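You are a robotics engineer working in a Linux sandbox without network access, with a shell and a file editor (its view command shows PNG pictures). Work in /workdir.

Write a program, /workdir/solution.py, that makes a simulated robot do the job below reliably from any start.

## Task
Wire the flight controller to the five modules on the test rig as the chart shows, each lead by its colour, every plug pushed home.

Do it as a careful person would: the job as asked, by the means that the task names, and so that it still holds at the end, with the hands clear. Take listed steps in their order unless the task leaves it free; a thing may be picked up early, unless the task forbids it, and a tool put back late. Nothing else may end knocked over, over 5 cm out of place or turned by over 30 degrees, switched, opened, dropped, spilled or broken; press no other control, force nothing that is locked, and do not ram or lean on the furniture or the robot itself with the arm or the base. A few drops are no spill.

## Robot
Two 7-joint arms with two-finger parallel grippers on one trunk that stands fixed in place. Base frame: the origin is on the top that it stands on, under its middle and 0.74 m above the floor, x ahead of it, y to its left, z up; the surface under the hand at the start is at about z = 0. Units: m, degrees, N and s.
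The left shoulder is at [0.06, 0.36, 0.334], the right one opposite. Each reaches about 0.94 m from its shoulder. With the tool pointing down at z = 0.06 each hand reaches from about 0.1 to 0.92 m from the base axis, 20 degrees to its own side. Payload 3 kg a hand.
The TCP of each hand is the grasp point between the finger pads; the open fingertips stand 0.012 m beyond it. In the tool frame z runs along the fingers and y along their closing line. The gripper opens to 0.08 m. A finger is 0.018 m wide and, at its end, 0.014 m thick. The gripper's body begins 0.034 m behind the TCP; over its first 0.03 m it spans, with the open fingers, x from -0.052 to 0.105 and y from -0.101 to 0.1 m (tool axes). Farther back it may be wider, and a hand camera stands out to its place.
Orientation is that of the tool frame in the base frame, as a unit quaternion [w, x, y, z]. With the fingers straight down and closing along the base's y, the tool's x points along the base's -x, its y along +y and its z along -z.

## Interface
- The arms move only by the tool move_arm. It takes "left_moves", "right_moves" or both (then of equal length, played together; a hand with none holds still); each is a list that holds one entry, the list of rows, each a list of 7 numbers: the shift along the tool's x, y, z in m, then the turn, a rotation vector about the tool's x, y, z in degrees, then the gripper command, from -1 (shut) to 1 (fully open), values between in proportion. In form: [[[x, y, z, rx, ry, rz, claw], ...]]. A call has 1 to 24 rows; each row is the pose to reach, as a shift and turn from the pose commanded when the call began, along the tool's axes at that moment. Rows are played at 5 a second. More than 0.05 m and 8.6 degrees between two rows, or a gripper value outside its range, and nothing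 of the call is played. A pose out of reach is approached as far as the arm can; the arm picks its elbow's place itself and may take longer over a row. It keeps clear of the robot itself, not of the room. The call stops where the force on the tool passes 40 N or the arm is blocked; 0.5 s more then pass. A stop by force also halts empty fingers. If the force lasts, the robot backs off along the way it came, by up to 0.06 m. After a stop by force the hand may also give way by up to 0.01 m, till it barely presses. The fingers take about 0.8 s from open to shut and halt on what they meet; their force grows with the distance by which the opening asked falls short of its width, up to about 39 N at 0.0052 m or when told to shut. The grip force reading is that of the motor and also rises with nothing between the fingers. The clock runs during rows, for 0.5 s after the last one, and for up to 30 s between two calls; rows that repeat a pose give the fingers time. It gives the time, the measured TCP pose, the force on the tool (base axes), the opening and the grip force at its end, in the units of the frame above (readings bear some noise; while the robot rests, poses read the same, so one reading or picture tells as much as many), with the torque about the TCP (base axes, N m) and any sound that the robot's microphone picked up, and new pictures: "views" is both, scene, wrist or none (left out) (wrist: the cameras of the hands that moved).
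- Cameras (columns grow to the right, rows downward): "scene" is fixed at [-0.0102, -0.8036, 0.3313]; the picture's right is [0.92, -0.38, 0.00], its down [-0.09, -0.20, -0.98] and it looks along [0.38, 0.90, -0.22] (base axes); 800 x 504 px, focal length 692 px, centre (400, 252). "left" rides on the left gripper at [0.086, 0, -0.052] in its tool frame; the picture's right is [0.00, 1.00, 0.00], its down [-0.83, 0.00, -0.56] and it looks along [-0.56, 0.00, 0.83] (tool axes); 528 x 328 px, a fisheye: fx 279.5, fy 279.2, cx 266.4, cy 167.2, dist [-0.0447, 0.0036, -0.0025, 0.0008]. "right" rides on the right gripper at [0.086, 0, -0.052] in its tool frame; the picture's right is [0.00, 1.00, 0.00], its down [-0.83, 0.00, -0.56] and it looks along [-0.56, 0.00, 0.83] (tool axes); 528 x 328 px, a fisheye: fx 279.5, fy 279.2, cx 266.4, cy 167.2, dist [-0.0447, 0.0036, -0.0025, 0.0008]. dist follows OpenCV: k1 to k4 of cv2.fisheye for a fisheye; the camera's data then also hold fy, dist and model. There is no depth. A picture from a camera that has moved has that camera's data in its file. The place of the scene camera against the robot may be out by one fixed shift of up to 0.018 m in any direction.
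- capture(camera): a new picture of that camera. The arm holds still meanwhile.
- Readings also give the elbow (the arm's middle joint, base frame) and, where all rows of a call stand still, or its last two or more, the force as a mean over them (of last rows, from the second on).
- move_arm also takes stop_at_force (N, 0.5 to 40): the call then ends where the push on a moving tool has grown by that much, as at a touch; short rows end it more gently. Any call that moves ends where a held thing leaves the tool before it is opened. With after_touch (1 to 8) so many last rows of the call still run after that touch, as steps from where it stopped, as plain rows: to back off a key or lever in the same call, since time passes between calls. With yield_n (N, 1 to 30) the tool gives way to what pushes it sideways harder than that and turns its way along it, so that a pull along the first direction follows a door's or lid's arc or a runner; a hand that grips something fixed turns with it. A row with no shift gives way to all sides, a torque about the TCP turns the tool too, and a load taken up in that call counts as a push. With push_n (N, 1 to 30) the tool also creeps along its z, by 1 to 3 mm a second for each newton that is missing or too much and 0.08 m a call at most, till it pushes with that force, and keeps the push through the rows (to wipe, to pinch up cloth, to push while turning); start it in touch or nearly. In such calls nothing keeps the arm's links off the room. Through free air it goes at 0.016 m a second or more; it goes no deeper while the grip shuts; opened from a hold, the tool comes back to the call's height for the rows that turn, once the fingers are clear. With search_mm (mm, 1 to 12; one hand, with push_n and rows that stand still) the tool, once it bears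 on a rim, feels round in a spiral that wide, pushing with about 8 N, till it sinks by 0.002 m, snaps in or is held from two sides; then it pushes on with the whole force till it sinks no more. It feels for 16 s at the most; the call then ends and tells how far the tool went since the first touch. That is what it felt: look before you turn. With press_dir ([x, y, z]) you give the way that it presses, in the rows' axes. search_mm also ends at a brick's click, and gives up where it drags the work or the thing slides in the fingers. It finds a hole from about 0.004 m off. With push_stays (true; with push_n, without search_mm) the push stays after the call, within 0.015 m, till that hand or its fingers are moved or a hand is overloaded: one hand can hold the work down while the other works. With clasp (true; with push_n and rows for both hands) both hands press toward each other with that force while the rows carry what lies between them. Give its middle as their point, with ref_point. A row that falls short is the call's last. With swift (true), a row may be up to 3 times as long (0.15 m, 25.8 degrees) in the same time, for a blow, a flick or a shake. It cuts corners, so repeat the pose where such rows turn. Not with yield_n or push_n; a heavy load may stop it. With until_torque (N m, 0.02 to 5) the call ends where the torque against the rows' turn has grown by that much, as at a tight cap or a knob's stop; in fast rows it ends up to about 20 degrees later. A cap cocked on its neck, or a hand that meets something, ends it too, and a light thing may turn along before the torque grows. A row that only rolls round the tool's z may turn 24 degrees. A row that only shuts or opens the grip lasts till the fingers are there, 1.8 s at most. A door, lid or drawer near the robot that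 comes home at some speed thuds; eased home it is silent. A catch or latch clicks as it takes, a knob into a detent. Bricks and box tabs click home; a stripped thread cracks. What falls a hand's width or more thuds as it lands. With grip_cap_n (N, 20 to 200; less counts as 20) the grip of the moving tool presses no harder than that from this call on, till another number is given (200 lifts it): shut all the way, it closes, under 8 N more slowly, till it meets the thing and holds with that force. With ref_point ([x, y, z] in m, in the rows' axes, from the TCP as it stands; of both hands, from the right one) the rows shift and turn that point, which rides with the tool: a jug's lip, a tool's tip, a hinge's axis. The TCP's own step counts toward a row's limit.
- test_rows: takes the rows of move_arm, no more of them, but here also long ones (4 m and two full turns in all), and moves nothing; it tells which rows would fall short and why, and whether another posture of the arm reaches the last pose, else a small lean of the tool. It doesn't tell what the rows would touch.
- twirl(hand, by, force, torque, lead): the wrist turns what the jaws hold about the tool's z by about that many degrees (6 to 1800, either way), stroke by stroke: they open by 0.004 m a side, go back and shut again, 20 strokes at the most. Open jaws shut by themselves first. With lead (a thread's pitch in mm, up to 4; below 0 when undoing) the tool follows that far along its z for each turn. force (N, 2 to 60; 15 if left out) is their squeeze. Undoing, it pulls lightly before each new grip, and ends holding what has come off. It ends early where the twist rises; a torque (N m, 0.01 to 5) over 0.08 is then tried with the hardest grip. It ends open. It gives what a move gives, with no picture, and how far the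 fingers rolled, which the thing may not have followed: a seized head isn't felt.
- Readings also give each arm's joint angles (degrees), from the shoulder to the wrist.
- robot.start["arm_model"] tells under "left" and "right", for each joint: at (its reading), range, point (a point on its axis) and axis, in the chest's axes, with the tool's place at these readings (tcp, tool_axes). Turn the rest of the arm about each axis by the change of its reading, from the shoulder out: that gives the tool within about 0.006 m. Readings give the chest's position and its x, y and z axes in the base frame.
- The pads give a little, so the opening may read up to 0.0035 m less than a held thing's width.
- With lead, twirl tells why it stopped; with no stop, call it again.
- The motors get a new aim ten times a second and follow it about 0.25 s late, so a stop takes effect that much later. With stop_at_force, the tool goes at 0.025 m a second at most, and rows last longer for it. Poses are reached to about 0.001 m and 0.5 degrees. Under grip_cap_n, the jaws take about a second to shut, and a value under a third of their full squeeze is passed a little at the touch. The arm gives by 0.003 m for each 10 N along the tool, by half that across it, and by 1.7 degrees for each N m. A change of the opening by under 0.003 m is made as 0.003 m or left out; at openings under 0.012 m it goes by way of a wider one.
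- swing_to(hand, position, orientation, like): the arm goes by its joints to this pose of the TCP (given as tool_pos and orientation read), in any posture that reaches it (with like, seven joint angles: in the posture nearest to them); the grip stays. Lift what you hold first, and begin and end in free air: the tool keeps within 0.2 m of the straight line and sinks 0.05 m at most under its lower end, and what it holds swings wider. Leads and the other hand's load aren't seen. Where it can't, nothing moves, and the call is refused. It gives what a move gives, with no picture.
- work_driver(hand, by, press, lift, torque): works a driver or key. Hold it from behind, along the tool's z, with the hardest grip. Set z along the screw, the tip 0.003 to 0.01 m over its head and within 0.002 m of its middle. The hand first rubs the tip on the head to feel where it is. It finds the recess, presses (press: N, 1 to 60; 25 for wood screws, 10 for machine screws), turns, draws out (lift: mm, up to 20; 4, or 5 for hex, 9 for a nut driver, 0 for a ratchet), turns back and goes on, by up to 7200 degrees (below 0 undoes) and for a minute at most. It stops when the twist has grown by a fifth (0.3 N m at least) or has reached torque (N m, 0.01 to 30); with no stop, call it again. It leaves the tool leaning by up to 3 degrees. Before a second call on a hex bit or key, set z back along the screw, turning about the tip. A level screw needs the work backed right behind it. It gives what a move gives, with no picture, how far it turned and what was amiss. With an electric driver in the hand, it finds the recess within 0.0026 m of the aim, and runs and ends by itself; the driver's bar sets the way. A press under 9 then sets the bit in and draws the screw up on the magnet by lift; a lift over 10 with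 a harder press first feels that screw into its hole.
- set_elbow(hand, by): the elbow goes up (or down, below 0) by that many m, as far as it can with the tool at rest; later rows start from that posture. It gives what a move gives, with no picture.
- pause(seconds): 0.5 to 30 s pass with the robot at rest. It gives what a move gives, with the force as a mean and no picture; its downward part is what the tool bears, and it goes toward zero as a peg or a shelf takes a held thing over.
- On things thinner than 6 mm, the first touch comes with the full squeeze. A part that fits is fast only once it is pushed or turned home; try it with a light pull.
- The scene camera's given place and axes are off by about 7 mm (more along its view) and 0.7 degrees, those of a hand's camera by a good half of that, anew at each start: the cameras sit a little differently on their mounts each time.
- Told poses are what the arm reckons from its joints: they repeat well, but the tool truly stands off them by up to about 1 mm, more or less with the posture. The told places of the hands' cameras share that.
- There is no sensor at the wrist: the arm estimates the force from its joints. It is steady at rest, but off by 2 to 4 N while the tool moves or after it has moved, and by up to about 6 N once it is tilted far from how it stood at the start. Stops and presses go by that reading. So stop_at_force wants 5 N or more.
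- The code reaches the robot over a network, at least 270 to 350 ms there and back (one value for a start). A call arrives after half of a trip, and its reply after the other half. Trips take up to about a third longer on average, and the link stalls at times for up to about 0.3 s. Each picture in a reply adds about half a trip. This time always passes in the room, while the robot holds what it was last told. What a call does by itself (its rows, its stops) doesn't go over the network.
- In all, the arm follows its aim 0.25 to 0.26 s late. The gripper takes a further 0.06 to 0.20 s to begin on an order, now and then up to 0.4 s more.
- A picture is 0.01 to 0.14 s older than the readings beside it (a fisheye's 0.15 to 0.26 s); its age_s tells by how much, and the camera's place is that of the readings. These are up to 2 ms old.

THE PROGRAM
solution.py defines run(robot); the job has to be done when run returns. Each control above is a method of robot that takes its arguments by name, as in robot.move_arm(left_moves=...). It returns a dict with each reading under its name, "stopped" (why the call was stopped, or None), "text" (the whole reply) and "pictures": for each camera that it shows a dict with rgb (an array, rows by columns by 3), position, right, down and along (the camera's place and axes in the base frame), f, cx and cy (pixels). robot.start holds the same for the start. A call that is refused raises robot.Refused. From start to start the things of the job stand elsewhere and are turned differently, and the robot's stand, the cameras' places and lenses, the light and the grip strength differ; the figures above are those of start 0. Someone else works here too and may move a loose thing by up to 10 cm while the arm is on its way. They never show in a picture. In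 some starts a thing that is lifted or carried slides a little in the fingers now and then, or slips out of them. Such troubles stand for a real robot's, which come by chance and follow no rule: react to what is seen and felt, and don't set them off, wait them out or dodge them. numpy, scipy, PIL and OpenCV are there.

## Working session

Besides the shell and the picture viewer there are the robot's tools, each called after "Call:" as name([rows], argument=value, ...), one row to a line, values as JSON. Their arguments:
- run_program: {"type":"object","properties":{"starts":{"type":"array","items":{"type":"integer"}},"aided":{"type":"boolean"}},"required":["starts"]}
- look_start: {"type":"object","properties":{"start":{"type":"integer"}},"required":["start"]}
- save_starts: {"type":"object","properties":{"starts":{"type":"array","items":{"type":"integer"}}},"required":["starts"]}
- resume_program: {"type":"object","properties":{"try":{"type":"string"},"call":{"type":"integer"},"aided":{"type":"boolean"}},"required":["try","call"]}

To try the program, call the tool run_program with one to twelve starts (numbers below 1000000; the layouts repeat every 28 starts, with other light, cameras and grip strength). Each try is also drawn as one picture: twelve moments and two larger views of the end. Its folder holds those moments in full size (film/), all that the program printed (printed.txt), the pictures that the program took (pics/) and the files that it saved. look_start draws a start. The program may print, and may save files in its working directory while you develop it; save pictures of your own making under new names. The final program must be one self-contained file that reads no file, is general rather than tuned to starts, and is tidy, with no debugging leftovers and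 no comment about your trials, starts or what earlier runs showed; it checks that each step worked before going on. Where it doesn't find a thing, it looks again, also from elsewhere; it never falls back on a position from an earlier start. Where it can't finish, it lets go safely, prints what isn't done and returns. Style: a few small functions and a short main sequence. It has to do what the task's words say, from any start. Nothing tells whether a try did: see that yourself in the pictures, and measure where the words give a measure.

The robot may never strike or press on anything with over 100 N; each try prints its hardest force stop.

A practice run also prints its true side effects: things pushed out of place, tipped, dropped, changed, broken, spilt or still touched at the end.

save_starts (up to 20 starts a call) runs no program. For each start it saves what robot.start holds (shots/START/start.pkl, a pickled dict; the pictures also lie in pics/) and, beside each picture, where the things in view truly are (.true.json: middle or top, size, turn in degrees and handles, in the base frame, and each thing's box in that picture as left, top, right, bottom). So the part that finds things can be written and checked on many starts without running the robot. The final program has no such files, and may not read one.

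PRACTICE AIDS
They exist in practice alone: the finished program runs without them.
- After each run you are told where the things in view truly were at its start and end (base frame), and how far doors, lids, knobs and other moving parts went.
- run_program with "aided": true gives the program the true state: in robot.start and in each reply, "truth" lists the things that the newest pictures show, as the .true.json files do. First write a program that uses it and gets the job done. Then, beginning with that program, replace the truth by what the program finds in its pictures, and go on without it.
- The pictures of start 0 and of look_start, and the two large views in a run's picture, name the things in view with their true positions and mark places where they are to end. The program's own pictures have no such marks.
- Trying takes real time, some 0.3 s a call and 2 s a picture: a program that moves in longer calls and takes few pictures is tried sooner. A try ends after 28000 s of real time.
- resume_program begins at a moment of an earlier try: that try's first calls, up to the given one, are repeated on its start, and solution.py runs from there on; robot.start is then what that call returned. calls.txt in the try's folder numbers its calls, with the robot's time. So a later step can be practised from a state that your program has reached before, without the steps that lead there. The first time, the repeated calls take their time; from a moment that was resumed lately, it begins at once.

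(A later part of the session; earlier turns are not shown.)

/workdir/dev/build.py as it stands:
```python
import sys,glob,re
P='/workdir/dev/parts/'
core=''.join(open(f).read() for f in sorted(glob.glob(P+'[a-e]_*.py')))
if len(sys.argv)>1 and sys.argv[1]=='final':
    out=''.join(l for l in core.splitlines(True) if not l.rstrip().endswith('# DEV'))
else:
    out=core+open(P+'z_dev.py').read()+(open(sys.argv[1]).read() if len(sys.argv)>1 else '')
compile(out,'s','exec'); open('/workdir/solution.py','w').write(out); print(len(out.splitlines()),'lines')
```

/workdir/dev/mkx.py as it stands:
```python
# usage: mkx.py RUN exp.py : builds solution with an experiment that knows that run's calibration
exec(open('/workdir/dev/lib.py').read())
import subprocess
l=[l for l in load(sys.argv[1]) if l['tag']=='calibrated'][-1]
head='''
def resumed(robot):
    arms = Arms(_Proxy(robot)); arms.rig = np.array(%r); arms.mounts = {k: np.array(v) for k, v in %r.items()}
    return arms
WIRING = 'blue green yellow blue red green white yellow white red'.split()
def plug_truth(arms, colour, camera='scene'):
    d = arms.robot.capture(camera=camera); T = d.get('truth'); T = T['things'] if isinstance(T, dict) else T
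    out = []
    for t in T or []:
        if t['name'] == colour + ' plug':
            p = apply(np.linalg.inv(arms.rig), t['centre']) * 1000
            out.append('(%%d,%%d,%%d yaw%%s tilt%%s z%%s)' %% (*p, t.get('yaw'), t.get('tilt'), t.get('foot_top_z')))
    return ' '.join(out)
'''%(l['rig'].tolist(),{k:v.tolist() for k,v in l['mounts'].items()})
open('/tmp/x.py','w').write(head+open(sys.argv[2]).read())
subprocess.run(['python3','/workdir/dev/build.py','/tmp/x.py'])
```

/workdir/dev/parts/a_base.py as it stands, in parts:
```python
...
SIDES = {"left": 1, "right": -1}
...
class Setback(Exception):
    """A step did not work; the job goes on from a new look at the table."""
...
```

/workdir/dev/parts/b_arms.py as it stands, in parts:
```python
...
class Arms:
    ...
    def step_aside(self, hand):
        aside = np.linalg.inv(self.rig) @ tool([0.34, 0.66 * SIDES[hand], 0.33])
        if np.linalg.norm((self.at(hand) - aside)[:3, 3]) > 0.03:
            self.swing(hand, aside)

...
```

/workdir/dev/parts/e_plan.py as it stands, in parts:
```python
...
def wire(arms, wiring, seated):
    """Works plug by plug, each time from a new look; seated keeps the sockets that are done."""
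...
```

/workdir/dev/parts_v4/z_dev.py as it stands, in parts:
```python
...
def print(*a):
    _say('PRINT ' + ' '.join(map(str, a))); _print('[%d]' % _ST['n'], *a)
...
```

Call:
resume_program(try="021_start94", call=519)

```text
start 94: the program ran to its end; ended at 1612 s after 52 calls; force stops 0; side effects: none; picture: runs/023_start94/film.png
truly, at the start (base frame, m): yellow lead middle [0.247, -0.141, 0.004]; yellow plug middle [0.331, -0.05, 0.007], turned -67.0 degrees; yellow plug middle [0.37, -0.146, 0.007], turned -68.0 degrees; blue lead middle [0.35, 0.324, 0.003]; blue plug middle [0.473, 0.311, 0.007], turned -121.0 degrees; blue plug middle [0.42, 0.221, 0.007], turned -121.0 degrees; red lead middle [0.254, 0.088, 0.003]; red plug middle [0.338, 0.178, 0.007], turned -68.0 degrees; red plug middle [0.377, 0.082, 0.007], turned -68.0 degrees; green lead middle [0.26, -0.301, 0.003]; green plug middle [0.38, -0.331, 0.007], turned -129.0 degrees; green plug middle [0.315, -0.412, 0.007], turned -129.0 degrees; white lead middle [0.224, -0.041, 0.003]; white plug middle [0.35, 0.013, 0.007], turned -90.0 degrees; white plug middle [0.321, -0.097, 0.007], turned -84.0 degrees; wiring chart middle [0.669, -0.05, 0.133], turned -90.0 degrees
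truly, at the end (base frame, m): yellow lead middle [0.356, -0.064, 0.014]; yellow plug middle [0.452, 0.055, 0.036], turned -90.0 degrees; yellow plug middle [0.452, -0.185, 0.036], turned -91.0 degrees; blue lead middle [0.35, 0.113, 0.017]; blue plug middle [0.452, 0.22, 0.036], turned -89.0 degrees; blue plug middle [0.452, 0.015, 0.036], turned -91.0 degrees; red lead middle [0.373, -0.181, 0.022]; red plug middle [0.452, -0.025, 0.036], turned -89.0 degrees; red plug middle [0.452, -0.335, 0.036], turned -91.0 degrees; green lead middle [0.35, 0.037, 0.014]; green plug middle [0.452, 0.135, 0.036], turned -89.0 degrees; green plug middle [0.452, -0.065, 0.036], turned -90.0 degrees; white lead middle [0.346, -0.179, 0.014]; white plug middle [0.452, -0.105, 0.036], turned -90.0 degrees; white plug middle [0.452, -0.26, 0.036], turned -90.0 degrees
[5] w 0.017
[6] [ 2.89988739  0.20162616 -0.2       ] 10 [-0.01875568  0.02530095  0.044     ]
[7] [ 8.79977431  0.40493458 -0.2       ] 10 [-0.01875568  0.02530095  0.044     ]
[8] [11.59904489  1.70650448 -0.1       ] 10 [-0.01885568  0.02530089  0.0439    ]
[9] [9.4997742 0.4053271 0.8      ] 10 [-0.02095563  0.02519972  0.0439    ]
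[10] [12.29971769  0.5068972   0.8       ] 10 [-0.02165557  0.02509932  0.0441    ]
[11] [ 0.89983163  0.30050463 -1.5       ] 9 [-0.02745563  0.02519607  0.0442    ]
[12] [-0.99971947 -0.50056068 -0.9       ] 9 [-0.02705585  0.0255963   0.0443    ]
[13] [-3.79999940e+00 -2.13086697e-03 -1.00000000e-01] 9 [-0.02575563  0.02519702  0.0442    ]
[14] [-4.19977504 -0.40235511  0.2       ] 9 [-0.02535568  0.02529725  0.0442    ]
[15] [-6.59904568 -1.70370071  1.3       ] 9 [-0.02495579  0.02549747  0.0443    ]
[16] [-10.098204    -3.20566312   2.5       ] 9 [-0.02495585  0.02559747  0.0443    ]
[17] [-12.69960548  -0.70712147   1.8       ] 9 [-0.02365574  0.0253982   0.0442    ]
[50] {0, 1, 2, 3, 4, 5, 6, 7, 8, 9} 10
```

```bash
cd /workdir && sed -n 336,345p runs/021_start100/calls.txt; cat > dev/x_go.py <<'E'
def run(robot):
    arms = resumed(robot); _ST['arms'] = arms; arms.latched = 5
    seated = set()
    global survey
    old = survey; count = [0]
    def survey(*a):
        count[0] += 1
        if count[0] > 5 or arms.latched > 5: raise Setback('end')
        return old(*a)
    try: wire(arms, WIRING, seated)
    except Setback: pass
    print(seated, arms.latched)
    for hand in SIDES: arms.step_aside(hand)
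E
python3 dev/mkx.py 021_start100 dev/x_go.py
```

```text
336 1077.9 s move_arm
337 1081.2 s move_arm
338 1082.7 s move_arm
339 1085.1 s move_arm
340 1087.4 s swing_to
341 1090.0 s swing_to
342 1093.5 s move_arm
343 1097.4 s move_arm
344 1100.5 s move_arm
345 1103.6 s swing_to
1291 lines
```

Call:
resume_program(try="021_start100", call=344)

```text
start 100: the program ran to its end; ended at 1229 s after 55 calls; force stops 0; side effects: none; picture: runs/024_start100/film.png
truly, at the start (base frame, m): yellow lead middle [0.264, -0.345, 0.003]; yellow plug middle [0.361, -0.269, 0.007], turned -77.0 degrees; yellow plug middle [0.385, -0.37, 0.007], turned -77.0 degrees; blue lead middle [0.279, 0.2, 0.003]; blue plug middle [0.398, 0.233, 0.007], turned -99.0 degrees; blue plug middle [0.381, 0.131, 0.007], turned -99.0 degrees; red lead middle [0.278, -0.013, 0.003]; red plug middle [0.362, 0.078, 0.007], turned -67.0 degrees; red plug middle [0.402, -0.018, 0.007], turned -67.0 degrees; green lead middle [0.249, -0.489, 0.003]; green plug middle [0.366, -0.447, 0.007], turned -95.0 degrees; green plug middle [0.357, -0.55, 0.007], turned -95.0 degrees; white lead middle [0.258, -0.187, 0.003]; white plug middle [0.359, -0.116, 0.007], turned -80.0 degrees; white plug middle [0.378, -0.218, 0.007], turned -80.0 degrees; wiring chart middle [0.664, -0.13, 0.133], turned -89.0 degrees
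truly, at the end (base frame, m): yellow lead middle [0.356, -0.164, 0.014]; yellow plug middle [0.452, -0.045, 0.036], turned -89.0 degrees; yellow plug middle [0.452, -0.285, 0.036], turned -90.0 degrees; blue lead middle [0.429, 0.222, 0.004]; blue plug middle [0.597, 0.292, 0.009], turned -61.0 degrees; red lead middle [0.423, -0.596, 0.004]; red plug middle [0.598, -0.66, 0.009], turned -112.0 degrees; red plug middle [0.25, -0.663, 0.007], turned 123.0 degrees; green lead middle [0.35, -0.065, 0.014]; green plug middle [0.452, 0.035, 0.036], turned -90.0 degrees; green plug middle [0.452, -0.165, 0.036], turned -90.0 degrees; white lead middle [0.346, -0.284, 0.013]; white plug middle [0.452, -0.205, 0.036], turned -89.0 degrees; white plug middle [0.452, -0.36, 0.036], turned -91.0 degrees
[16] Trying again: something was in the way of the fingers.
[53] {1, 2, 5, 6, 7, 8} 6
```

```bash
cd /workdir && python3 dev/tl.py 024_start100 | cut -c1-260; python3 dev/build.py
```

```text
5 .##..#.##. L5 $2.7 w(-100,63,73) R/0/-25 6 crowd[0.24 0] !f [13>-98,69,17 short6 F0,0,0] => something was in the way of the fi
22 .##..#.##. L5 $1.6 w(-92,40,59) L/12/-25 6 held(0.75,5.55,-13.4) !f feel3.44 SNAP6/-18.1 => {1, 2, 5, 6, 7, 8} 6
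1265 lines
```

```bash
cd /workdir && rm -rf dev/parts_v5 && cp -r dev/parts dev/parts_v5
```

```text
(no output)
```

Call:
run_program(starts=[113,116,117,118,123,124,125,126,127,130,131,135])

```text
start 113: the program ran to its end; ended at 1570 s after 543 calls; force stops 0; side effects: none; picture: runs/025_start113/film.png
truly, at the start (base frame, m): yellow lead middle [0.24, -0.175, 0.003]; yellow plug middle [0.361, -0.147, 0.007], turned -101.0 degrees; yellow plug middle [0.34, -0.249, 0.007], turned -101.0 degrees; blue lead middle [0.271, 0.182, 0.004]; blue plug middle [0.393, 0.205, 0.007], turned -104.0 degrees; blue plug middle [0.368, 0.104, 0.007], turned -104.0 degrees; red lead middle [0.263, 0.107, 0.003]; red plug middle [0.372, 0.165, 0.007], turned -87.0 degrees; red plug middle [0.378, 0.061, 0.007], turned -87.0 degrees; green lead middle [0.261, -0.407, 0.003]; green plug middle [0.342, -0.313, 0.007], turned -66.0 degrees; green plug middle [0.385, -0.408, 0.007], turned -66.0 degrees; white lead middle [0.304, -0.128, 0.004]; white plug middle [0.419, -0.084, 0.007], turned -94.0 degrees; white plug middle [0.412, -0.188, 0.007], turned -94.0 degrees; wiring chart middle [0.67, -0.087, 0.133], turned -91.0 degrees
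truly, at the end (base frame, m): yellow lead middle [0.356, -0.063, 0.016]; yellow plug middle [0.452, 0.055, 0.036], turned -89.0 degrees; yellow plug middle [0.452, -0.185, 0.036], turned -91.0 degrees; blue lead middle [0.35, 0.115, 0.016]; blue plug middle [0.452, 0.22, 0.036], turned -90.0 degrees; blue plug middle [0.452, 0.015, 0.036], turned -91.0 degrees; red lead middle [0.373, -0.181, 0.023]; red plug middle [0.452, -0.025, 0.035], turned -90.0 degrees; red plug middle [0.452, -0.335, 0.036], turned -91.0 degrees; green lead middle [0.35, 0.037, 0.014]; green plug middle [0.452, 0.135, 0.036], turned -89.0 degrees; green plug middle [0.452, -0.065, 0.036], turned -90.0 degrees; white lead middle [0.347, -0.171, 0.016]; white plug middle [0.452, -0.105, 0.036], turned -90.0 degrees; white plug middle [0.452, -0.26, 0.036], turned 90.0 degrees
[543] All five leads are plugged in.
clock 1569.4 calls 543

start 116: the program ran to its end; ended at 1518 s after 522 calls; force stops 0; side effects: none; picture: runs/025_start116/film.png
truly, at the start (base frame, m): yellow lead middle [0.189, -0.147, 0.003]; yellow plug middle [0.312, -0.129, 0.007], turned -106.0 degrees; yellow plug middle [0.282, -0.23, 0.007], turned -108.0 degrees; blue lead middle [0.243, 0.237, 0.003]; blue plug middle [0.346, 0.305, 0.007], turned -81.0 degrees; blue plug middle [0.362, 0.202, 0.007], turned -81.0 degrees; red lead middle [0.228, 0.093, 0.003]; red plug middle [0.336, 0.153, 0.007], turned -86.0 degrees; red plug middle [0.343, 0.049, 0.007], turned -86.0 degrees; green lead middle [0.275, -0.272, 0.003]; green plug middle [0.397, -0.289, 0.007], turned -124.0 degrees; green plug middle [0.341, -0.377, 0.007], turned -123.0 degrees; white lead middle [0.288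, -0.096, 0.003]; white plug middle [0.361, -0.063, 0.007], turned -62.0 degrees; white plug middle [0.41, -0.154, 0.007], turned -62.0 degrees; wiring chart middle [0.667, -0.081, 0.133], turned -91.0 degrees
truly, at the end (base frame, m): yellow lead middle [0.356, -0.063, 0.015]; yellow plug middle [0.452, 0.055, 0.036], turned -89.0 degrees; yellow plug middle [0.452, -0.185, 0.036], turned -90.0 degrees; blue lead middle [0.35, 0.114, 0.016]; blue plug middle [0.452, 0.22, 0.036], turned -90.0 degrees; blue plug middle [0.452, 0.015, 0.036], turned -90.0 degrees; red lead middle [0.374, -0.179, 0.022]; red plug middle [0.452, -0.025, 0.036], turned -89.0 degrees; red plug middle [0.452, -0.335, 0.036], turned -90.0 degrees; green lead middle [0.35, 0.033, 0.014]; green plug middle [0.452, 0.135, 0.036], turned -90.0 degrees; green plug middle [0.452, -0.065, 0.036], turned -91.0 degrees; white lead middle [0.362, -0.221, 0.018]; white plug middle [0.452, -0.26, 0.036], turned 89.0 degrees; white plug middle [0.452, -0.105, 0.036], turned 90.0 degrees
[522] All five leads are plugged in.
clock 1517.9 calls 522

start 117: the program ran to its end; ended at 1935 s after 670 calls; force stops 2, the hardest at 42 N; side effects: none; picture: runs/025_start117/film.png
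truly, at the start (base frame, m): yellow lead middle [0.299, -0.241, 0.003]; yellow plug middle [0.388, -0.156, 0.007], turned -71.0 degrees; yellow plug middle [0.422, -0.254, 0.007], turned -71.0 degrees; blue lead middle [0.272, 0.217, 0.003]; blue plug middle [0.396, 0.216, 0.007], turned -66.0 degrees; red lead middle [0.212, 0.078, 0.003]; red plug middle [0.317, 0.143, 0.007], turned -83.0 degrees; red plug middle [0.329, 0.039, 0.007], turned -83.0 degrees; green lead middle [0.238, -0.438, 0.003]; green plug middle [0.324, -0.349, 0.007], turned -69.0 degrees; green plug middle [0.361, -0.446, 0.007], turned -69.0 degrees; white lead middle [0.302, -0.058, 0.003]; white plug middle [0.402, 0.015, 0.007], turned -78.0 degrees; white plug middle [0.423, -0.087, 0.007], turned -78.0 degrees; wiring chart middle [0.669, -0.05, 0.133], turned -90.0 degrees
truly, at the end (base frame, m): yellow lead middle [0.357, -0.063, 0.015]; yellow plug middle [0.452, -0.185, 0.036], turned 89.0 degrees; yellow plug middle [0.452, 0.055, 0.036], turned 91.0 degrees; blue lead middle [0.35, 0.113, 0.017]; blue plug middle [0.452, 0.22, 0.036], turned -90.0 degrees; blue plug middle [0.452, 0.015, 0.036], turned -90.0 degrees; red lead middle [0.374, -0.181, 0.023]; red plug middle [0.452, -0.025, 0.036], turned -90.0 degrees; red plug middle [0.452, -0.335, 0.036], turned -91.0 degrees; green lead middle [0.35, 0.037, 0.014]; green plug middle [0.452, 0.135, 0.036], turned -90.0 degrees; green plug middle [0.452, -0.065, 0.036], turned -90.0 degrees; white lead middle [0.346, -0.179, 0.014]; white plug middle [0.452, -0.105, 0.036], turned -90.0 degrees; white plug middle [0.452, -0.26, 0.036], turned -90.0 degrees
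[181] Trying again: the hand did not get to where the lead goes.
[239] Trying again: the yellow plug has turned in the fingers.
[670] All five leads are plugged in.
clock 1934.6 calls 670

start 118: the program ran to its end; ended at 1745 s after 613 calls; force stops 0; side effects: none; picture: runs/025_start118/film.png
truly, at the start (base frame, m): yellow lead middle [0.23, -0.224, 0.003]; yellow plug middle [0.329, -0.15, 0.007], turned -78.0 degrees; yellow plug middle [0.35, -0.252, 0.007], turned -78.0 degrees; blue lead middle [0.303, 0.29, 0.003]; blue plug middle [0.426, 0.304, 0.007], turned -109.0 degrees; blue plug middle [0.393, 0.205, 0.007], turned -109.0 degrees; red lead middle [0.234, 0.053, 0.004]; red plug middle [0.353, 0.086, 0.007], turned -99.0 degrees; red plug middle [0.336, -0.017, 0.007], turned -99.0 degrees; green lead middle [0.239, -0.442, 0.003]; green plug middle [0.319, -0.349, 0.007], turned -66.0 degrees; green plug middle [0.362, -0.443, 0.007], turned -66.0 degrees; white lead middle [0.309, -0.018, 0.003]; white plug middle [0.42, 0.036, 0.007], turned -89.0 degrees; white plug middle [0.423, -0.068, 0.007], turned -89.0 degrees; wiring chart middle [0.667, -0.038, 0.133], turned -90.0 degrees
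truly, at the end (base frame, m): yellow lead middle [0.356, -0.065, 0.013]; yellow plug middle [0.452, 0.055, 0.036], turned -89.0 degrees; yellow plug middle [0.452, -0.185, 0.036], turned -91.0 degrees; blue lead middle [0.35, 0.113, 0.016]; blue plug middle [0.452, 0.22, 0.036], turned -90.0 degrees; blue plug middle [0.452, 0.015, 0.036], turned -91.0 degrees; red lead middle [0.374, -0.181, 0.022]; red plug middle [0.452, -0.025, 0.036], turned -90.0 degrees; red plug middle [0.452, -0.335, 0.036], turned -91.0 degrees; green lead middle [0.35, 0.037, 0.014]; green plug middle [0.452, 0.135, 0.036], turned -89.0 degrees; green plug middle [0.452, -0.065, 0.036], turned -90.0 degrees; white lead middle [0.346, -0.179, 0.014]; white plug middle [0.452, -0.105, 0.036], turned -90.0 degrees; white plug middle [0.452, -0.26, 0.036], turned -90.0 degrees
[219] Trying again: the yellow plug has turned in the fingers.
[613] All five leads are plugged in.
clock 1744.7 calls 613

start 123: the program ran to its end; ended at 1656 s after 545 calls; force stops 1, the hardest at 40 N; side effects: none; picture: runs/025_start123/film.png
truly, at the start (base frame, m): yellow lead middle [0.2, -0.188, 0.003]; yellow plug middle [0.312, -0.135, 0.007], turned -89.0 degrees; yellow plug middle [0.313, -0.239, 0.007], turned -89.0 degrees; blue lead middle [0.197, 0.108, 0.003]; blue plug middle [0.29, 0.19, 0.007], turned -73.0 degrees; blue plug middle [0.32, 0.09, 0.007], turned -73.0 degrees; red lead middle [0.261, 0.078, 0.004]; red plug middle [0.366, 0.143, 0.007], turned -82.0 degrees; red plug middle [0.38, 0.04, 0.007], turned -82.0 degrees; green lead middle [0.254, -0.45, 0.003]; green plug middle [0.322, -0.346, 0.007], turned -58.0 degrees; green plug middle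 [0.377, -0.434, 0.007], turned -58.0 degrees; white lead middle [0.281, -0.073, 0.003]; white plug middle [0.389, -0.03, 0.007], turned -85.0 degrees; white plug middle [0.397, -0.133, 0.007], turned -85.0 degrees; wiring chart middle [0.665, -0.051, 0.133], turned -91.0 degrees
truly, at the end (base frame, m): yellow lead middle [0.356, -0.068, 0.015]; yellow plug middle [0.452, 0.055, 0.036], turned -89.0 degrees; yellow plug middle [0.452, -0.185, 0.036], turned -90.0 degrees; blue lead middle [0.35, 0.12, 0.015]; blue plug middle [0.452, 0.22, 0.036], turned -90.0 degrees; blue plug middle [0.452, 0.015, 0.035], turned -90.0 degrees; red lead middle [0.373, -0.178, 0.027]; red plug middle [0.452, -0.025, 0.036], turned -90.0 degrees; red plug middle [0.452, -0.335, 0.036], turned -91.0 degrees; green lead middle [0.349, 0.036, 0.015]; green plug middle [0.452, 0.135, 0.036], turned -89.0 degrees; green plug middle [0.452, -0.065, 0.036], turned -90.0 degrees; white lead middle [0.371, -0.168, 0.027]; white plug middle [0.452, -0.105, 0.036], turned 91.0 degrees; white plug middle [0.452, -0.26, 0.036], turned -90.0 degrees
[545] All five leads are plugged in.
clock 1655.7 calls 545

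start 124: the program ran to its end; ended at 4037 s after 1588 calls; force stops 4, the hardest at 40 N; side effects: none; picture: runs/025_start124/film.png
truly, at the start (base frame, m): yellow lead middle [0.268, -0.176, 0.003]; yellow plug middle [0.386, -0.14, 0.007], turned -98.0 degrees; yellow plug middle [0.372, -0.243, 0.007], turned -98.0 degrees; blue lead middle [0.239, 0.306, 0.003]; blue plug middle [0.359, 0.335, 0.007], turned -101.0 degrees; blue plug middle [0.339, 0.233, 0.007], turned -101.0 degrees; red lead middle [0.205, 0.096, 0.003]; red plug middle [0.323, 0.133, 0.007], turned -97.0 degrees; red plug middle [0.309, 0.03, 0.007], turned -97.0 degrees; green lead middle [0.247, -0.297, 0.003]; green plug middle [0.371, -0.296, 0.007], turned -115.0 degrees; green plug middle [0.327, -0.391, 0.007], turned -114.0 degrees; white lead middle [0.318, 0.009, 0.005]; white plug middle [0.414, 0.102, 0.007], turned -105.0 degrees; white plug middle [0.388, 0.001, 0.007], turned -105.0 degrees; wiring chart middle [0.663, -0.067, 0.133], turned -90.0 degrees
truly, at the end (base frame, m): yellow lead middle [0.356, -0.066, 0.013]; yellow plug middle [0.452, 0.055, 0.036], turned -89.0 degrees; yellow plug middle [0.452, -0.185, 0.036], turned -91.0 degrees; blue lead middle [0.349, 0.114, 0.016]; blue plug middle [0.451, 0.22, 0.036], turned -89.0 degrees; blue plug middle [0.452, 0.015, 0.036], turned -90.0 degrees; red lead middle [0.324, -0.135, 0.019]; red plug middle [0.276, -0.215, 0.011], turned 60.0 degrees; red plug middle [0.451, -0.026, 0.036], turned -86.0 degrees; green lead middle [0.35, 0.036, 0.014]; green plug middle [0.452, 0.135, 0.036], turned -89.0 degrees; green plug middle [0.452, -0.065, 0.036], turned -90.0 degrees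; white lead middle [0.368, -0.227, 0.018]; white plug middle [0.452, -0.105, 0.036], turned -90.0 degrees; white plug middle [0.452, -0.26, 0.036], turned -90.0 degrees
[485] Trying again: the lead slipped out of the fingers.
[522] Trying again: the hand did not get to where the lead goes.
[613] Trying again: the fingers did not close on the red plug's sides.
[635] Trying again: the fingers did not close on the red plug's sides.
[761] Trying again: the red plug did not go into POWER.
[813] Trying again: the plug has slid back in the fingers.
[859] Trying again: the fingers did not close on the red plug's sides.
[964] Trying again: the red plug did not go into POWER.
[1016] Trying again: the red plug has turned in the fingers.
[1088] Trying again: the red plug has turned in the fingers.
[1228] Trying again: the hand did not get to where the lead goes.
[1258] Trying again: the hand did not get to where the lead goes.
[1310] Trying again: the red plug has turned in the fingers.
[1379] Trying again: the plug has slid back in the fingers.
[1451] Trying again: the red plug has turned in the fingers.
[1484] Trying again: the hand did not get to where the lead goes.
[1539] Trying again: the plug has slid back in the fingers.
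[1580] Trying again: the red plug has turned in the fingers.
[1588] Not plugged in: POWER.
clock 4036.9 calls 1588

start 125: the program ran to its end; ended at 1715 s after 588 calls; force stops 0; side effects: none; picture: runs/025_start125/film.png
truly, at the start (base frame, m): yellow lead middle [0.222, -0.196, 0.003]; yellow plug middle [0.329, -0.133, 0.007], turned -84.0 degrees; yellow plug middle [0.339, -0.237, 0.007], turned -84.0 degrees; blue lead middle [0.179, 0.183, 0.003]; blue plug middle [0.289, 0.239, 0.007], turned -87.0 degrees; blue plug middle [0.293, 0.136, 0.007], turned -91.0 degrees; red lead middle [0.216, 0.066, 0.004]; red plug middle [0.34, 0.087, 0.007], turned -106.0 degrees; red plug middle [0.31, -0.013, 0.008], turned -105.0 degrees; green lead middle [0.256, -0.328, 0.003]; green plug middle [0.367, -0.273, 0.007], turned -89.0 degrees; green plug middle [0.37, -0.377, 0.007], turned -89.0 degrees; white lead middle [0.301, -0.041, 0.003]; white plug middle [0.42, -0.007, 0.007], turned -99.0 degrees; white plug middle [0.404, -0.109, 0.007], turned -99.0 degrees; wiring chart middle [0.664, -0.09, 0.133], turned -90.0 degrees
truly, at the end (base frame, m): yellow lead middle [0.356, -0.114, 0.013]; yellow plug middle [0.452, 0.005, 0.036], turned -90.0 degrees; yellow plug middle [0.452, -0.235, 0.036], turned -91.0 degrees; blue lead middle [0.35, 0.063, 0.016]; blue plug middle [0.452, 0.17, 0.036], turned -90.0 degrees; blue plug middle [0.452, -0.035, 0.036], turned -90.0 degrees; red lead middle [0.374, -0.229, 0.02]; red plug middle [0.452, -0.075, 0.036], turned -89.0 degrees; red plug middle [0.452, -0.385, 0.036], turned -90.0 degrees; green lead middle [0.351, -0.014, 0.012]; green plug middle [0.452, 0.085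, 0.036], turned -89.0 degrees; green plug middle [0.451, -0.115, 0.035], turned -91.0 degrees; white lead middle [0.346, -0.234, 0.013]; white plug middle [0.452, -0.155, 0.036], turned -90.0 degrees; white plug middle [0.452, -0.31, 0.036], turned -90.0 degrees
[371] Trying again: the fingers did not close on the white plug's sides.
[547] Trying again: the fingers did not close on the red plug's sides.
[588] All five leads are plugged in.
clock 1715.0 calls 588

start 126: the program ran to its end; ended at 1662 s after 580 calls; force stops 0; side effects: none; picture: runs/025_start126/film.png
truly, at the start (base frame, m): yellow lead middle [0.218, -0.205, 0.003]; yellow plug middle [0.317, -0.129, 0.007], turned -77.0 degrees; yellow plug middle [0.339, -0.231, 0.007], turned -77.0 degrees; blue lead middle [0.233, 0.208, 0.004]; blue plug middle [0.314, 0.307, 0.007], turned -61.0 degrees; blue plug middle [0.35, 0.213, 0.007], turned -59.0 degrees; red lead middle [0.282, 0.114, 0.004]; red plug middle [0.395, 0.165, 0.007], turned -90.0 degrees; red plug middle [0.394, 0.06, 0.007], turned -91.0 degrees; green lead middle [0.261, -0.4, 0.003]; green plug middle [0.371, -0.343, 0.007], turned -87.0 degrees; green plug middle [0.376, -0.447, 0.007], turned -87.0 degrees; white lead middle [0.281, -0.064, 0.003]; white plug middle [0.388, -0.026, 0.007], turned -87.0 degrees; white plug middle [0.394, -0.13, 0.007], turned -87.0 degrees; wiring chart middle [0.669, -0.05, 0.133], turned -90.0 degrees
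truly, at the end (base frame, m): yellow lead middle [0.357, -0.066, 0.013]; yellow plug middle [0.452, 0.055, 0.036], turned -90.0 degrees; yellow plug middle [0.452, -0.185, 0.036], turned -90.0 degrees; blue lead middle [0.351, 0.112, 0.016]; blue plug middle [0.452, 0.22, 0.036], turned -90.0 degrees; blue plug middle [0.452, 0.015, 0.036], turned -90.0 degrees; red lead middle [0.378, -0.181, 0.016]; red plug middle [0.452, -0.335, 0.036], turned 90.0 degrees; red plug middle [0.452, -0.025, 0.036], turned 91.0 degrees; green lead middle [0.349, 0.037, 0.015]; green plug middle [0.452, 0.135, 0.036], turned -89.0 degrees; green plug middle [0.452, -0.065, 0.036], turned -91.0 degrees; white lead middle [0.347, -0.165, 0.016]; white plug middle [0.452, -0.105, 0.036], turned -89.0 degrees; white plug middle [0.452, -0.26, 0.036], turned -90.0 degrees
[166] Trying again: something was in the way of the fingers.
[183] Trying again: something was in the way of the fingers.
[580] All five leads are plugged in.
clock 1662.0 calls 580

start 127: the program ran to its end; ended at 1890 s after 672 calls; force stops 0; side effects: none; picture: runs/025_start127/film.png
truly, at the start (base frame, m): yellow lead middle [0.263, -0.18, 0.003]; yellow plug middle [0.386, -0.194, 0.007], turned -122.0 degrees; yellow plug middle [0.332, -0.283, 0.007], turned -122.0 degrees; blue lead middle [0.254, 0.324, 0.003]; blue plug middle [0.375, 0.352, 0.007], turned -102.0 degrees; blue plug middle [0.354, 0.25, 0.007], turned -102.0 degrees; red lead middle [0.25, 0.141, 0.004]; red plug middle [0.363, 0.188, 0.007], turned -92.0 degrees; red plug middle [0.362, 0.079, 0.007], turned -97.0 degrees; green lead middle [0.287, -0.372, 0.003]; green plug middle [0.404, -0.331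, 0.007], turned -95.0 degrees; green plug middle [0.394, -0.434, 0.007], turned -95.0 degrees; white lead middle [0.312, 0.057, 0.003]; white plug middle [0.425, 0.111, 0.007], turned -91.0 degrees; white plug middle [0.423, 0.007, 0.007], turned -89.0 degrees; wiring chart middle [0.669, -0.05, 0.133], turned -90.0 degrees
truly, at the end (base frame, m): yellow lead middle [0.356, -0.066, 0.013]; yellow plug middle [0.452, 0.055, 0.036], turned -89.0 degrees; yellow plug middle [0.452, -0.185, 0.036], turned -91.0 degrees; blue lead middle [0.35, 0.113, 0.017]; blue plug middle [0.452, 0.22, 0.036], turned -91.0 degrees; blue plug middle [0.452, 0.015, 0.036], turned -91.0 degrees; red lead middle [0.374, -0.181, 0.021]; red plug middle [0.452, -0.025, 0.035], turned -90.0 degrees; red plug middle [0.452, -0.335, 0.036], turned -91.0 degrees; green lead middle [0.35, 0.033, 0.015]; green plug middle [0.452, 0.135, 0.036], turned -90.0 degrees; green plug middle [0.452, -0.065, 0.036], turned -91.0 degrees; white lead middle [0.346, -0.179, 0.014]; white plug middle [0.452, -0.105, 0.036], turned -89.0 degrees; white plug middle [0.452, -0.26, 0.036], turned -90.0 degrees
[198] Trying again: the yellow plug has turned in the fingers.
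[416] Trying again: the fingers did not close on the green plug's sides.
[438] Trying again: the fingers did not close on the green plug's sides.
[554] Trying again: the fingers did not close on the blue plug's sides.
[672] All five leads are plugged in.
clock 1889.8 calls 672

start 130: the program ran to its end; ended at 2465 s after 873 calls; force stops 0; side effects: none; picture: runs/025_start130/film.png
truly, at the start (base frame, m): yellow lead middle [0.204, -0.163, 0.003]; yellow plug middle [0.299, -0.084, 0.007], turned -75.0 degrees; yellow plug middle [0.326, -0.185, 0.007], turned -75.0 degrees; blue lead middle [0.215, 0.044, 0.003]; blue plug middle [0.292, 0.141, 0.007], turned -63.0 degrees; blue plug middle [0.339, 0.048, 0.007], turned -63.0 degrees; red lead middle [0.288, 0.021, 0.004]; red plug middle [0.373, 0.11, 0.007], turned -68.0 degrees; red plug middle [0.412, 0.013, 0.007], turned -68.0 degrees; green lead middle [0.301, -0.461, 0.003]; green plug middle [0.377, -0.364, 0.007], turned -63.0 degrees; green plug middle [0.425, -0.456, 0.007], turned -63.0 degrees; white lead middle [0.296, -0.168, 0.004]; white plug middle [0.411, -0.123, 0.007], turned -93.0 degrees; white plug middle [0.405, -0.227, 0.007], turned -94.0 degrees; wiring chart middle [0.669, -0.1, 0.133], turned -90.0 degrees
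truly, at the end (base frame, m): yellow lead middle [0.356, -0.112, 0.014]; yellow plug middle [0.452, 0.005, 0.036], turned -89.0 degrees; yellow plug middle [0.452, -0.235, 0.036], turned -91.0 degrees; blue lead middle [0.35, 0.063, 0.016]; blue plug middle [0.452, 0.17, 0.036], turned -89.0 degrees; blue plug middle [0.452, -0.035, 0.036], turned -90.0 degrees; red lead middle [0.375, -0.229, 0.019]; red plug middle [0.452, -0.075, 0.036], turned -89.0 degrees; red plug middle [0.452, -0.385, 0.036], turned -90.0 degrees; green lead middle [0.352, -0.013, 0.011]; green plug middle [0.452, 0.085, 0.036], turned -89.0 degrees; green plug middle [0.451, -0.115, 0.035], turned -92.0 degrees; white lead middle [0.347, -0.23, 0.012]; white plug middle [0.452, -0.155, 0.036], turned -90.0 degrees; white plug middle [0.452, -0.31, 0.035], turned -91.0 degrees
[332] Trying again: the white plug has turned in the fingers.
[366] Trying again: the white plug has turned in the fingers.
[461] Trying again: the fingers did not close on the white plug's sides.
[591] Trying again: the white plug did not go into VTX.
[783] Trying again: something was in the way of the fingers.
[873] All five leads are plugged in.
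clock 2464.7 calls 873

start 131: the program ran to its end; ended at 3795 s after 1398 calls; force stops 1, the hardest at 40 N; side effects: none; picture: runs/025_start131/film.png
truly, at the start (base frame, m): yellow lead middle [0.22, -0.177, 0.003]; yellow plug middle [0.33, -0.122, 0.007], turned -88.0 degrees; yellow plug middle [0.333, -0.226, 0.007], turned -88.0 degrees; blue lead middle [0.268, 0.246, 0.003]; blue plug middle [0.347, 0.342, 0.007], turned -64.0 degrees; blue plug middle [0.392, 0.248, 0.007], turned -64.0 degrees; red lead middle [0.253, 0.109, 0.003]; red plug middle [0.367, 0.159, 0.007], turned -91.0 degrees; red plug middle [0.365, 0.055, 0.007], turned -91.0 degrees; green lead middle [0.275, -0.384, 0.003]; green plug middle [0.382, -0.322, 0.007], turned -85.0 degrees; green plug middle [0.392, -0.425, 0.007], turned -85.0 degrees; white lead middle [0.291, -0.06, 0.003]; white plug middle [0.397, 0.0, 0.007], turned -83.0 degrees; white plug middle [0.409, -0.103, 0.007], turned -83.0 degrees; wiring chart middle [0.667, 0.003, 0.133], turned -90.0 degrees
truly, at the end (base frame, m): yellow lead middle [0.357, -0.062, 0.014]; yellow plug middle [0.452, 0.055, 0.036], turned -90.0 degrees; yellow plug middle [0.452, -0.185, 0.036], turned -90.0 degrees; blue lead middle [0.35, 0.116, 0.015]; blue plug middle [0.452, 0.22, 0.036], turned -90.0 degrees; blue plug middle [0.452, 0.015, 0.036], turned -90.0 degrees; red lead middle [0.384, -0.184, 0.023]; red plug middle [0.451, -0.026, 0.035], turned 93.0 degrees; red plug middle [0.452, -0.335, 0.035], turned 90.0 degrees; green lead middle [0.35, 0.034, 0.014]; green plug middle [0.452, 0.135, 0.036], turned -89.0 degrees; green plug middle [0.452, -0.065, 0.036], turned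 -90.0 degrees; white lead middle [0.329, -0.206, 0.022]; white plug middle [0.451, -0.105, 0.037], turned -88.0 degrees; white plug middle [0.39, -0.249, 0.009], turned 55.0 degrees
[183] Trying again: the white plug has turned in the fingers.
[221] Trying again: the white plug has turned in the fingers.
[279] Trying again: the white plug has turned in the fingers.
[300] Trying again: the fingers did not close on the white plug's sides.
[677] Trying again: the red plug did not go into POWER.
[846] Trying again: the red plug did not go into POWER.
[896] Trying again: the fingers did not close on the red plug's sides.
[918] Trying again: the fingers did not close on the red plug's sides.
[1044] Trying again: the fingers did not close on the red plug's sides.
[1114] Trying again: the fingers did not close on the white plug's sides.
[1173] Trying again: the fingers did not close on the white plug's sides.
[1202] Trying again: the fingers did not close on the white plug's sides.
[1223] Trying again: the hand did not get to where the lead goes.
[1245] Trying again: the fingers did not close on the white plug's sides.
[1267] Trying again: the fingers did not close on the white plug's sides.
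[1316] Trying again: the fingers did not close on the white plug's sides.
[1338] Trying again: the fingers did not close on the white plug's sides.
[1398] Not plugged in: VIDEO.
clock 3794.8 calls 1398

start 135: the program ran to its end; ended at 1846 s after 660 calls; force stops 0; side effects: none; picture: runs/025_start135/film.png
truly, at the start (base frame, m): yellow lead middle [0.228, -0.03, 0.003]; yellow plug middle [0.321, 0.052, 0.007], turned -74.0 degrees; yellow plug middle [0.35, -0.048, 0.007], turned -74.0 degrees; blue lead middle [0.298, 0.412, 0.003]; blue plug middle [0.421, 0.424, 0.007], turned -109.0 degrees; blue plug middle [0.387, 0.326, 0.007], turned -109.0 degrees; red lead middle [0.281, 0.252, 0.003]; red plug middle [0.402, 0.279, 0.007], turned -102.0 degrees; red plug middle [0.38, 0.177, 0.007], turned -102.0 degrees; green lead middle [0.312, -0.327, 0.003]; green plug middle [0.411, -0.253, 0.007], turned -78.0 degrees; green plug middle [0.433, -0.355, 0.007], turned -78.0 degrees; white lead middle [0.266, 0.041, 0.004]; white plug middle [0.352, 0.13, 0.007], turned -69.0 degrees; white plug middle [0.389, 0.033, 0.007], turned -69.0 degrees; wiring chart middle [0.669, 0.05, 0.133], turned -90.0 degrees
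truly, at the end (base frame, m): yellow lead middle [0.356, 0.036, 0.014]; yellow plug middle [0.452, 0.155, 0.036], turned -89.0 degrees; yellow plug middle [0.452, -0.085, 0.036], turned -91.0 degrees; blue lead middle [0.35, 0.214, 0.016]; blue plug middle [0.452, 0.32, 0.036], turned -90.0 degrees; blue plug middle [0.452, 0.115, 0.036], turned -90.0 degrees; red lead middle [0.373, -0.078, 0.025]; red plug middle [0.452, 0.075, 0.036], turned -89.0 degrees; red plug middle [0.452, -0.235, 0.036], turned -90.0 degrees; green lead middle [0.35, 0.136, 0.013]; green plug middle [0.452, 0.235, 0.036], turned -89.0 degrees; green plug middle [0.452, 0.035, 0.036], turned -90.0 degrees; white lead middle [0.349, -0.101, 0.021]; white plug middle [0.452, -0.005, 0.036], turned 90.0 degrees; white plug middle [0.452, -0.16, 0.036], turned -90.0 degrees
[618] Trying again: the red plug did not go into POWER.
[660] All five leads are plugged in.
clock 1845.9 calls 660
```

```bash
cd /workdir && for s in 124 131; do echo "== $s"; python3 dev/tl.py 025_start$s | sed 's/nohole/nh/g' | cut -c1-330; done
```

```text
== 124
35 .......... L0 $1 b(-126,284,-12) L/-20/0 >130,440 ^-170,410
65 .......... L0 $1.5 g(-96,-245,-23) R/-20/12 >130,-440 ^-170,-410
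95 .......... L0 $2.3 r(-156,80,-8) L/4/0 >130,510 ^-170,480 crowd[0 0.13] !f [115>126,510,14 short4 F0,0,0]
125 .......... L0 $1.8 w(-43,151,-13) R/14/12 >130,-510 ^-170,-480
155 .......... L0 $0.3 y(-93,-193,-10) L/12/0 7 ^-155,105 SNAP8/-22.6
197 .......#.. L1 $0.8 y(-155,113,68) R/12/0 2 SNAP6/-13.1
230 ..#....#.. L2 $0.4 g(137,-441,-24) R/12/0 1 ^-95,-35 SNAP6/-13.5
269 .##....#.. L3 $0.9 g(-91,-22,-51) L/22/0 5 SNAP6/-13.7
303 .##..#.#.. L4 $1.1 w(121,-524,-76) R/12/0 6 ^-95,-270 SNAP5/-10.4
342 .##..###.. L5 $none !reach(e arm is stretched) p2.0
366 .##..###.. L5 $0.5 w(-97,-203,-47) L/22/0 8 SNAP6/-13.9
399 .##..####. L6 $0.3 b(132,441,27) L/12/0 3 ^-110,271 held(0.15,3.6,-7.8) SNAP6/-12.5
439 .###.####. L7 $0.5 b(-105,268,45) R/25/0 0 SNAP5/-8.6
470 ####.####. L8 $2.8 r(133,511,25) L/25/0 9 ^-95,-35 heard: thud [482>-137,550,480 short165 F1,0,0] => the lead slipped out of the finger
491 ####.####. L8 $3.7 r(-11,619,108) L/25/-25 9 ^-95,-35 !reach(t the robot's body) [508>-92,-49,480 short553 F0,0,0] !reach(t the robot's body) [509>-92,-49,420 short556 F0,0,0] !reach(t the robot's body) [510>-75,-158,360 short673 F0,0,0] !reach(t the robot's body) [511>-63,-233,290 short761 F0,0,0] !reach(t the robot's body)
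527 ####.####. L8 !reach(e arm is stretched) [530>-150,473,150 short56 F-2,0,0] p2.6 tests-4
555 ####.####. L8 $7.2 !reach(e arm is stretched) [558>-8,429,150 short85 F0,1,0] r(-59,429,62) R/22/0 4 ^-200,-165 held(0.6,3.6,-11.4) !f feel2.41 SNAP5/-12.7
597 #########. L9 $3.1 r(-197,-168,-132) L/25/0 9 g13.3 => the fingers did not close on the r
619 #########. L9 $4.6 r(-190,-172,-127) L/22/0 9 g13.1 => the fingers did not close on the r
641 #########. L9 p2.2
665 #########. L9 $2.5 r(-113,-68,-50) R/0/0 9 crowd[0 0.4] g18.0 held(2.85,1.5,-6.4) !f feel3.24 held(0.6,2.4,-1.4) !f feel-0.0869 !f feel0.128 !f feel-0.0481 !f feel0.293 !f feel0.0894 !!40N [757>-188,-165,13 short2 F0,0,1] => the red plug did not go into POWER
767 #########. L9 $3.7 r(-189,-152,-39) L/22/0 9 crowd[0.03 0] g18.0 nh nh nh nh nh nh feel8.23 !f [809>-193,-165,16 short11 F0,0,1] => the plug has slid back in the fing
819 #########. L9 p2.7
843 #########. L9 $2.8 r(-163,-131,-103) L/25/0 9 g13.9 => the fingers did not close on the r
865 #########. L9 $4.4 r(-152,-139,-54) L/22/0 9 crowd[0.29 0] held(0.15,7.5,3.2) !f feel3.56 held(0.3,1.05,-9.8) !f feel-1.73 !f feel-0.138 !f feel0.407 !f feel-0.193 !f feel0.155 !f [960>-193,-165,16 short3 F1,0,1] => the red plug did not go into POWER
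970 #########. L9 p5.8
994 #########. L9 $3 r(-127,-53,-67) L/25/0 9 crowd[0 0.31] held(-0.3,8.85,18.8) nh held(0.9,-0.15,18.8) nh !f [1012>-193,-165,16 short3 F0,0,0] !reach(meet the other arm) !reach(meet the other arm) => the red plug has turned in the fin !reach(meet the other arm) [1017>-141,-129,330 short265 F0,0,0]
1022 #########. L9 $7.6 r(-187,-167,-26) L/12/0 9 crowd[0.05 0] held(-1.05,6.15,-10) held(2.4,-1.8,2.4) !f feel3.15 held(-0.6,0.3,19.6) !f feel-2.74 held(-1.2,-1.2,-20.6) nh !!40N held(-0.9,-0.45,23.6) !f [1084>-191,-165,15 short3 F0,0,2] => the red plug has turned in the fin
1094 #########. L9 p6.0
1118 #########. L9 $3.9 r(-138,-43,-64) R/0/12 9 crowd[0 0.3] g18.0 !f feel3.56 held(0.45,2.4,-1) !f feel-0.32 !f feel-0.0543 held(0.75,8.85,-20.6) !reach(s at the shoulder)) [1174>-33,-286,40 short2 F-2,1,1] !reach(s at the shoulder)) [1175>-27,-286,40 short7 F-2,2,2] !reach(s at the shoulder)) [1176>-27,-286,40 short6 F-2,2,1]
1234 #########. L9 $2.1 r(-85,-252,-23) L/25/0 9 crowd[0.13 0] held(0,8.55,2.6) nh held(0.15,-1.5,6.6) !f feel6.14 !reach(meet the other arm) [1253>-193,-165,75 short35 F0,0,0] => the hand did not get to where the 
1264 #########. L9 p6.1
1288 #########. L9 $3.7 r(-118,-80,-27) L/25/0 9 crowd[0 0.44] held(0.3,8.7,20.8) nh held(-0.15,0.45,16) nh !f [1306>-193,-165,16 short6 F0,0,2] !reach(meet the other arm) !reach(meet the other arm) => the red plug has turned in the fin !reach(meet the other arm) [1311>-141,-129,330 short264 F1,0,0]
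1316 #########. L9 $9.5 r(-185,-166,-24) L/12/12 9 crowd[0.09 0] held(-0.3,4.65,-8.4) !!40N held(-0.3,-0.3,23.8) !f feel-3.11 held(0.9,4.05,-0.4) nh held(1.05,4.2,-2.8) nh held(1.2,4.5,3.4) nh !reach(e arm is stretched) !reach(e arm is stretched) held(0.9,0.6,-24) nh held(-0.15,2.85,11) feel9.3 !f [1375>-191,-165,15 short5 F0,0,
1385 #########. L9 p5.4
1409 #########. L9 $5.1 r(-134,-52,-61) R/0/0 9 crowd[0 0.31] g18.0 held(-2.7,0.6,-0.6) held(2.85,8.85,1) !f feel-1.88 held(0.15,0.75,7.8) nh nh !!40N [1447>-188,-165,13 short11 F-1,1,1] => the red plug has turned in the fin
1457 #########. L9 $10.1 r(-201,-159,-39) L/25/0 9 g18.0 held(0,7.8,19.6) nh nh held(0.15,0.3,8) nh !f feel0.205 held(-0.3,-0.3,-13.8) nh held(0.45,-0.3,17) nh !reach(meet the other arm) [1479>-193,-165,75 short34 F1,0,0] => the hand did not get to where the 
1490 #########. L9 p6.3
1514 #########. L9 $3.5 r(-177,-47,-100) L/25/0 9 crowd[0.54 0] held(0.3,7.65,5.8) nh held(0.15,0.6,15.2) !f feel6.01 !reach(meet the other arm) !f [1535>-193,-165,16 short3 F0,0,1] !reach(meet the other arm) !reach(meet the other arm) => the plug has slid back in the fing !reach(meet the other arm) [1540>-142,-129,330 short264 
1545 #########. L9 $12.6 r(-188,-167,-25) L/12/0 9 crowd[0.06 0] held(-0.45,4.35,-7) held(0.3,-0.15,23.8) !f [1576>-191,-165,15 short4 F0,0,1] => the red plug has turned in the fin
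1586 #########. L9 => Not plugged in: POWER.
== 131
35 .......... L0 $1.2 b(-73,298,25) L/-10/-12 >130,440 ^-170,410
65 .......... L0 $1.2 g(-84,-271,7) R/-20/-7 >130,-440 ^-170,-410
95 .......... L0 $2.4 r(-100,105,-0) L/4/0 >130,510 ^-170,480
125 .......... L0 $1 y(-136,-72,0) R/-10/0 >130,-510 ^-170,-480 g17.8 heard: thud
155 .......... L0 $1.4 w(-45,3,-41) L/22/25 8 ^-95,5 held(0,0.45,19.4) nh => the white plug has turned in the f
189 .......... L0 $0.9 w(-89,-192,4) L/22/0 8 ^-95,5 crowd[0 0.09] held(0.15,4.95,-3.2) !f feel2.5 held(-0.15,0.3,18.2) nh => the white plug has turned in the f
227 .......... L0 p1.8
251 .......... L0 $2.5 w(-186,-209,-80) L/22/0 8 ^-95,5 held(0,-0.3,19.4) nh !f [275>-102,-210,16 short2 F0,0,2] => the white plug has turned in the f
285 .......... L0 $0.8 w(-102,-215,-33) L/22/0 8 ^-95,5 crowd[0.11 0] g13.1 => the fingers did not close on the w
306 .......... L0 p4.9
330 .......... L0 $0.3 y(135,-514,-25) R/12/0 2 ^-95,-135 held(-0.15,3.15,-8.2) SNAP6/-10.4
370 ..#....... L1 $1.9 y(-84,-119,-66) L/22/25 7 nh nh nh SNAP6/-14
404 ..#....#.. L2 $0.4 g(134,-441,-24) R/12/0 1 ^-95,-35 held(0,4.35,-9.4) SNAP6/-12.3
444 .##....#.. L3 $0.9 g(-90,-21,-50) L/22/0 5 nh SNAP5/-9.7
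478 .##..#.#.. L4 $0.3 b(133,440,28) L/12/0 3 ^-110,271 held(-0.3,3.75,-7.6) nh nh nh SNAP6/-14.8
519 .###.#.#.. L5 $0.5 b(-109,263,44) R/25/0 0 !!40N SNAP8/1.3
553 ####.#.#.. L6 $2.6 r(135,512,25) L/25/0 9 ^-95,-35 held(0.15,3.9,-1.8) !f feel2.09 held(-3,-5.4,11) nh held(2.85,5.7,-10.4) nh nh nh !f feel-0.976 held(-3,-5.4,9.4) nh held(2.85,5.1,-10.4) nh nh held(-3,-4.35,9.2) nh !f feel-0.816 held(2.85,4.5,-10.2) nh held(-3,-3.9,8.4) held(1.5,-7.65,19.8) nh nh nh !f feel-0.421 nh nh nh 
683 ####.#.#.. L6 $2.3 r(-109,-168,13) L/4/0 >130,440 ^-170,410
713 ####.#.#.. L6 $2.6 r(136,442,28) L/25/0 9 ^-95,-35 held(-1.65,2.85,8.6) nh nh nh !f feel3.54 nh nh nh nh nh nh !f feel0.0755 nh nh nh nh nh nh !f feel-0.561 nh nh nh nh nh nh !f feel0.398 nh nh nh nh nh nh !f feel-0.203 nh nh nh nh nh nh !f feel0.101 held(0.15,-0.15,7.6) nh held(-0.9,0.15,-8) nh nh => the red plug did not go
852 ####.#.#.. L6 $2.1 r(-79,-190,4) L/4/0 >130,440 ^-170,410 g18.0
882 ####.#.#.. L6 $2.5 r(69,449,12) L/25/0 9 ^-95,-35 g13.3 => the fingers did not close on the r
902 ####.#.#.. L6 $4.2 r(68,448,8) L/22/0 9 ^-95,-55 g13.1 => the fingers did not close on the r
924 ####.#.#.. L6 p2.0 tests-3
951 ####.#.#.. L6 $3.1 r(-23,468,85) L/-10/0 >130,440 ^-170,410
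981 ####.#.#.. L6 $11.6 r(133,439,-26) L/25/0 9 ^-95,-35 !reach(meet the other arm) [1002>-55,-285,160 short51 F0,0,0] held(0.15,-1.8,12) !f feel1.76 nh held(-0.3,0,16.8) nh held(0.15,-0.15,-17.4) nh SNAP50/-12.9 tests-1
1030 ####.#.#.# L7 $1.6 r(-110,8,124) R/0/0 4 crowd[0.08 0.01] e0.005 g2.9 => the fingers did not close on the r
1050 ####.#.#.# L7 $2 r(-125,37,122) R/12/0 4 crowd[0.36 0] !f feel1.92 SNAP12/-15.4
1098 ######.#.# L8 $7 w(-267,-151,-125) L/12/0 6 ^-215,-90 g13.1 => the fingers did not close on the w
1120 ######.#.# L8 $2.5 w(-211,-1,72) R/0/0 6 ^-95,-310 SNAP5/-12.9
1159 ########.# L9 $5.6 w(-110,-277,-132) L/4/0 >-185,-90 g14.0 => the fingers did not close on the w
1179 ########.# L9 $8.5 !reach(e arm is stretched) w(-105,-278,-137) R/-10/180 >-185,-90 g14.0 => the fingers did not close on the w tests-3
1208 ########.# L9 p1.1 !stopped in row 7 (left hand): the held thing left the tool; [1220>-177,-137,75 short28 F0,0,-1] => the hand did not get to where the 
1229 ########.# L9 $2 w(-195,-180,-132) L/22/0 8 g14.0 => the fingers did not close on the w
1251 ########.# L9 $2.1 w(-205,-156,-153) L/22/0 8 g14.0 => the fingers did not close on the w
1273 ########.# L9 p3.8 tests-3
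1300 ########.# L9 $6.5 w(-225,-37,168) R/22/0 8 g13.1 !f [1313>-215,-4,28 short2 F0,0,0] => the fingers did not close on the w
1322 ########.# L9 $7.5 w(-220,-31,166) L/4/-180 >-185,-90 g13.1 => the fingers did not close on the w
1344 ########.# L9
1349 ########.# L9 p4.1 !f [1363>-214,-35,16 short0 F0,0,2]
1373 ########.# L9 $7 w(-225,-12,105) R/-20/0 >-185,-90
1396 ########.# L9 => Not plugged in: VIDEO.
```

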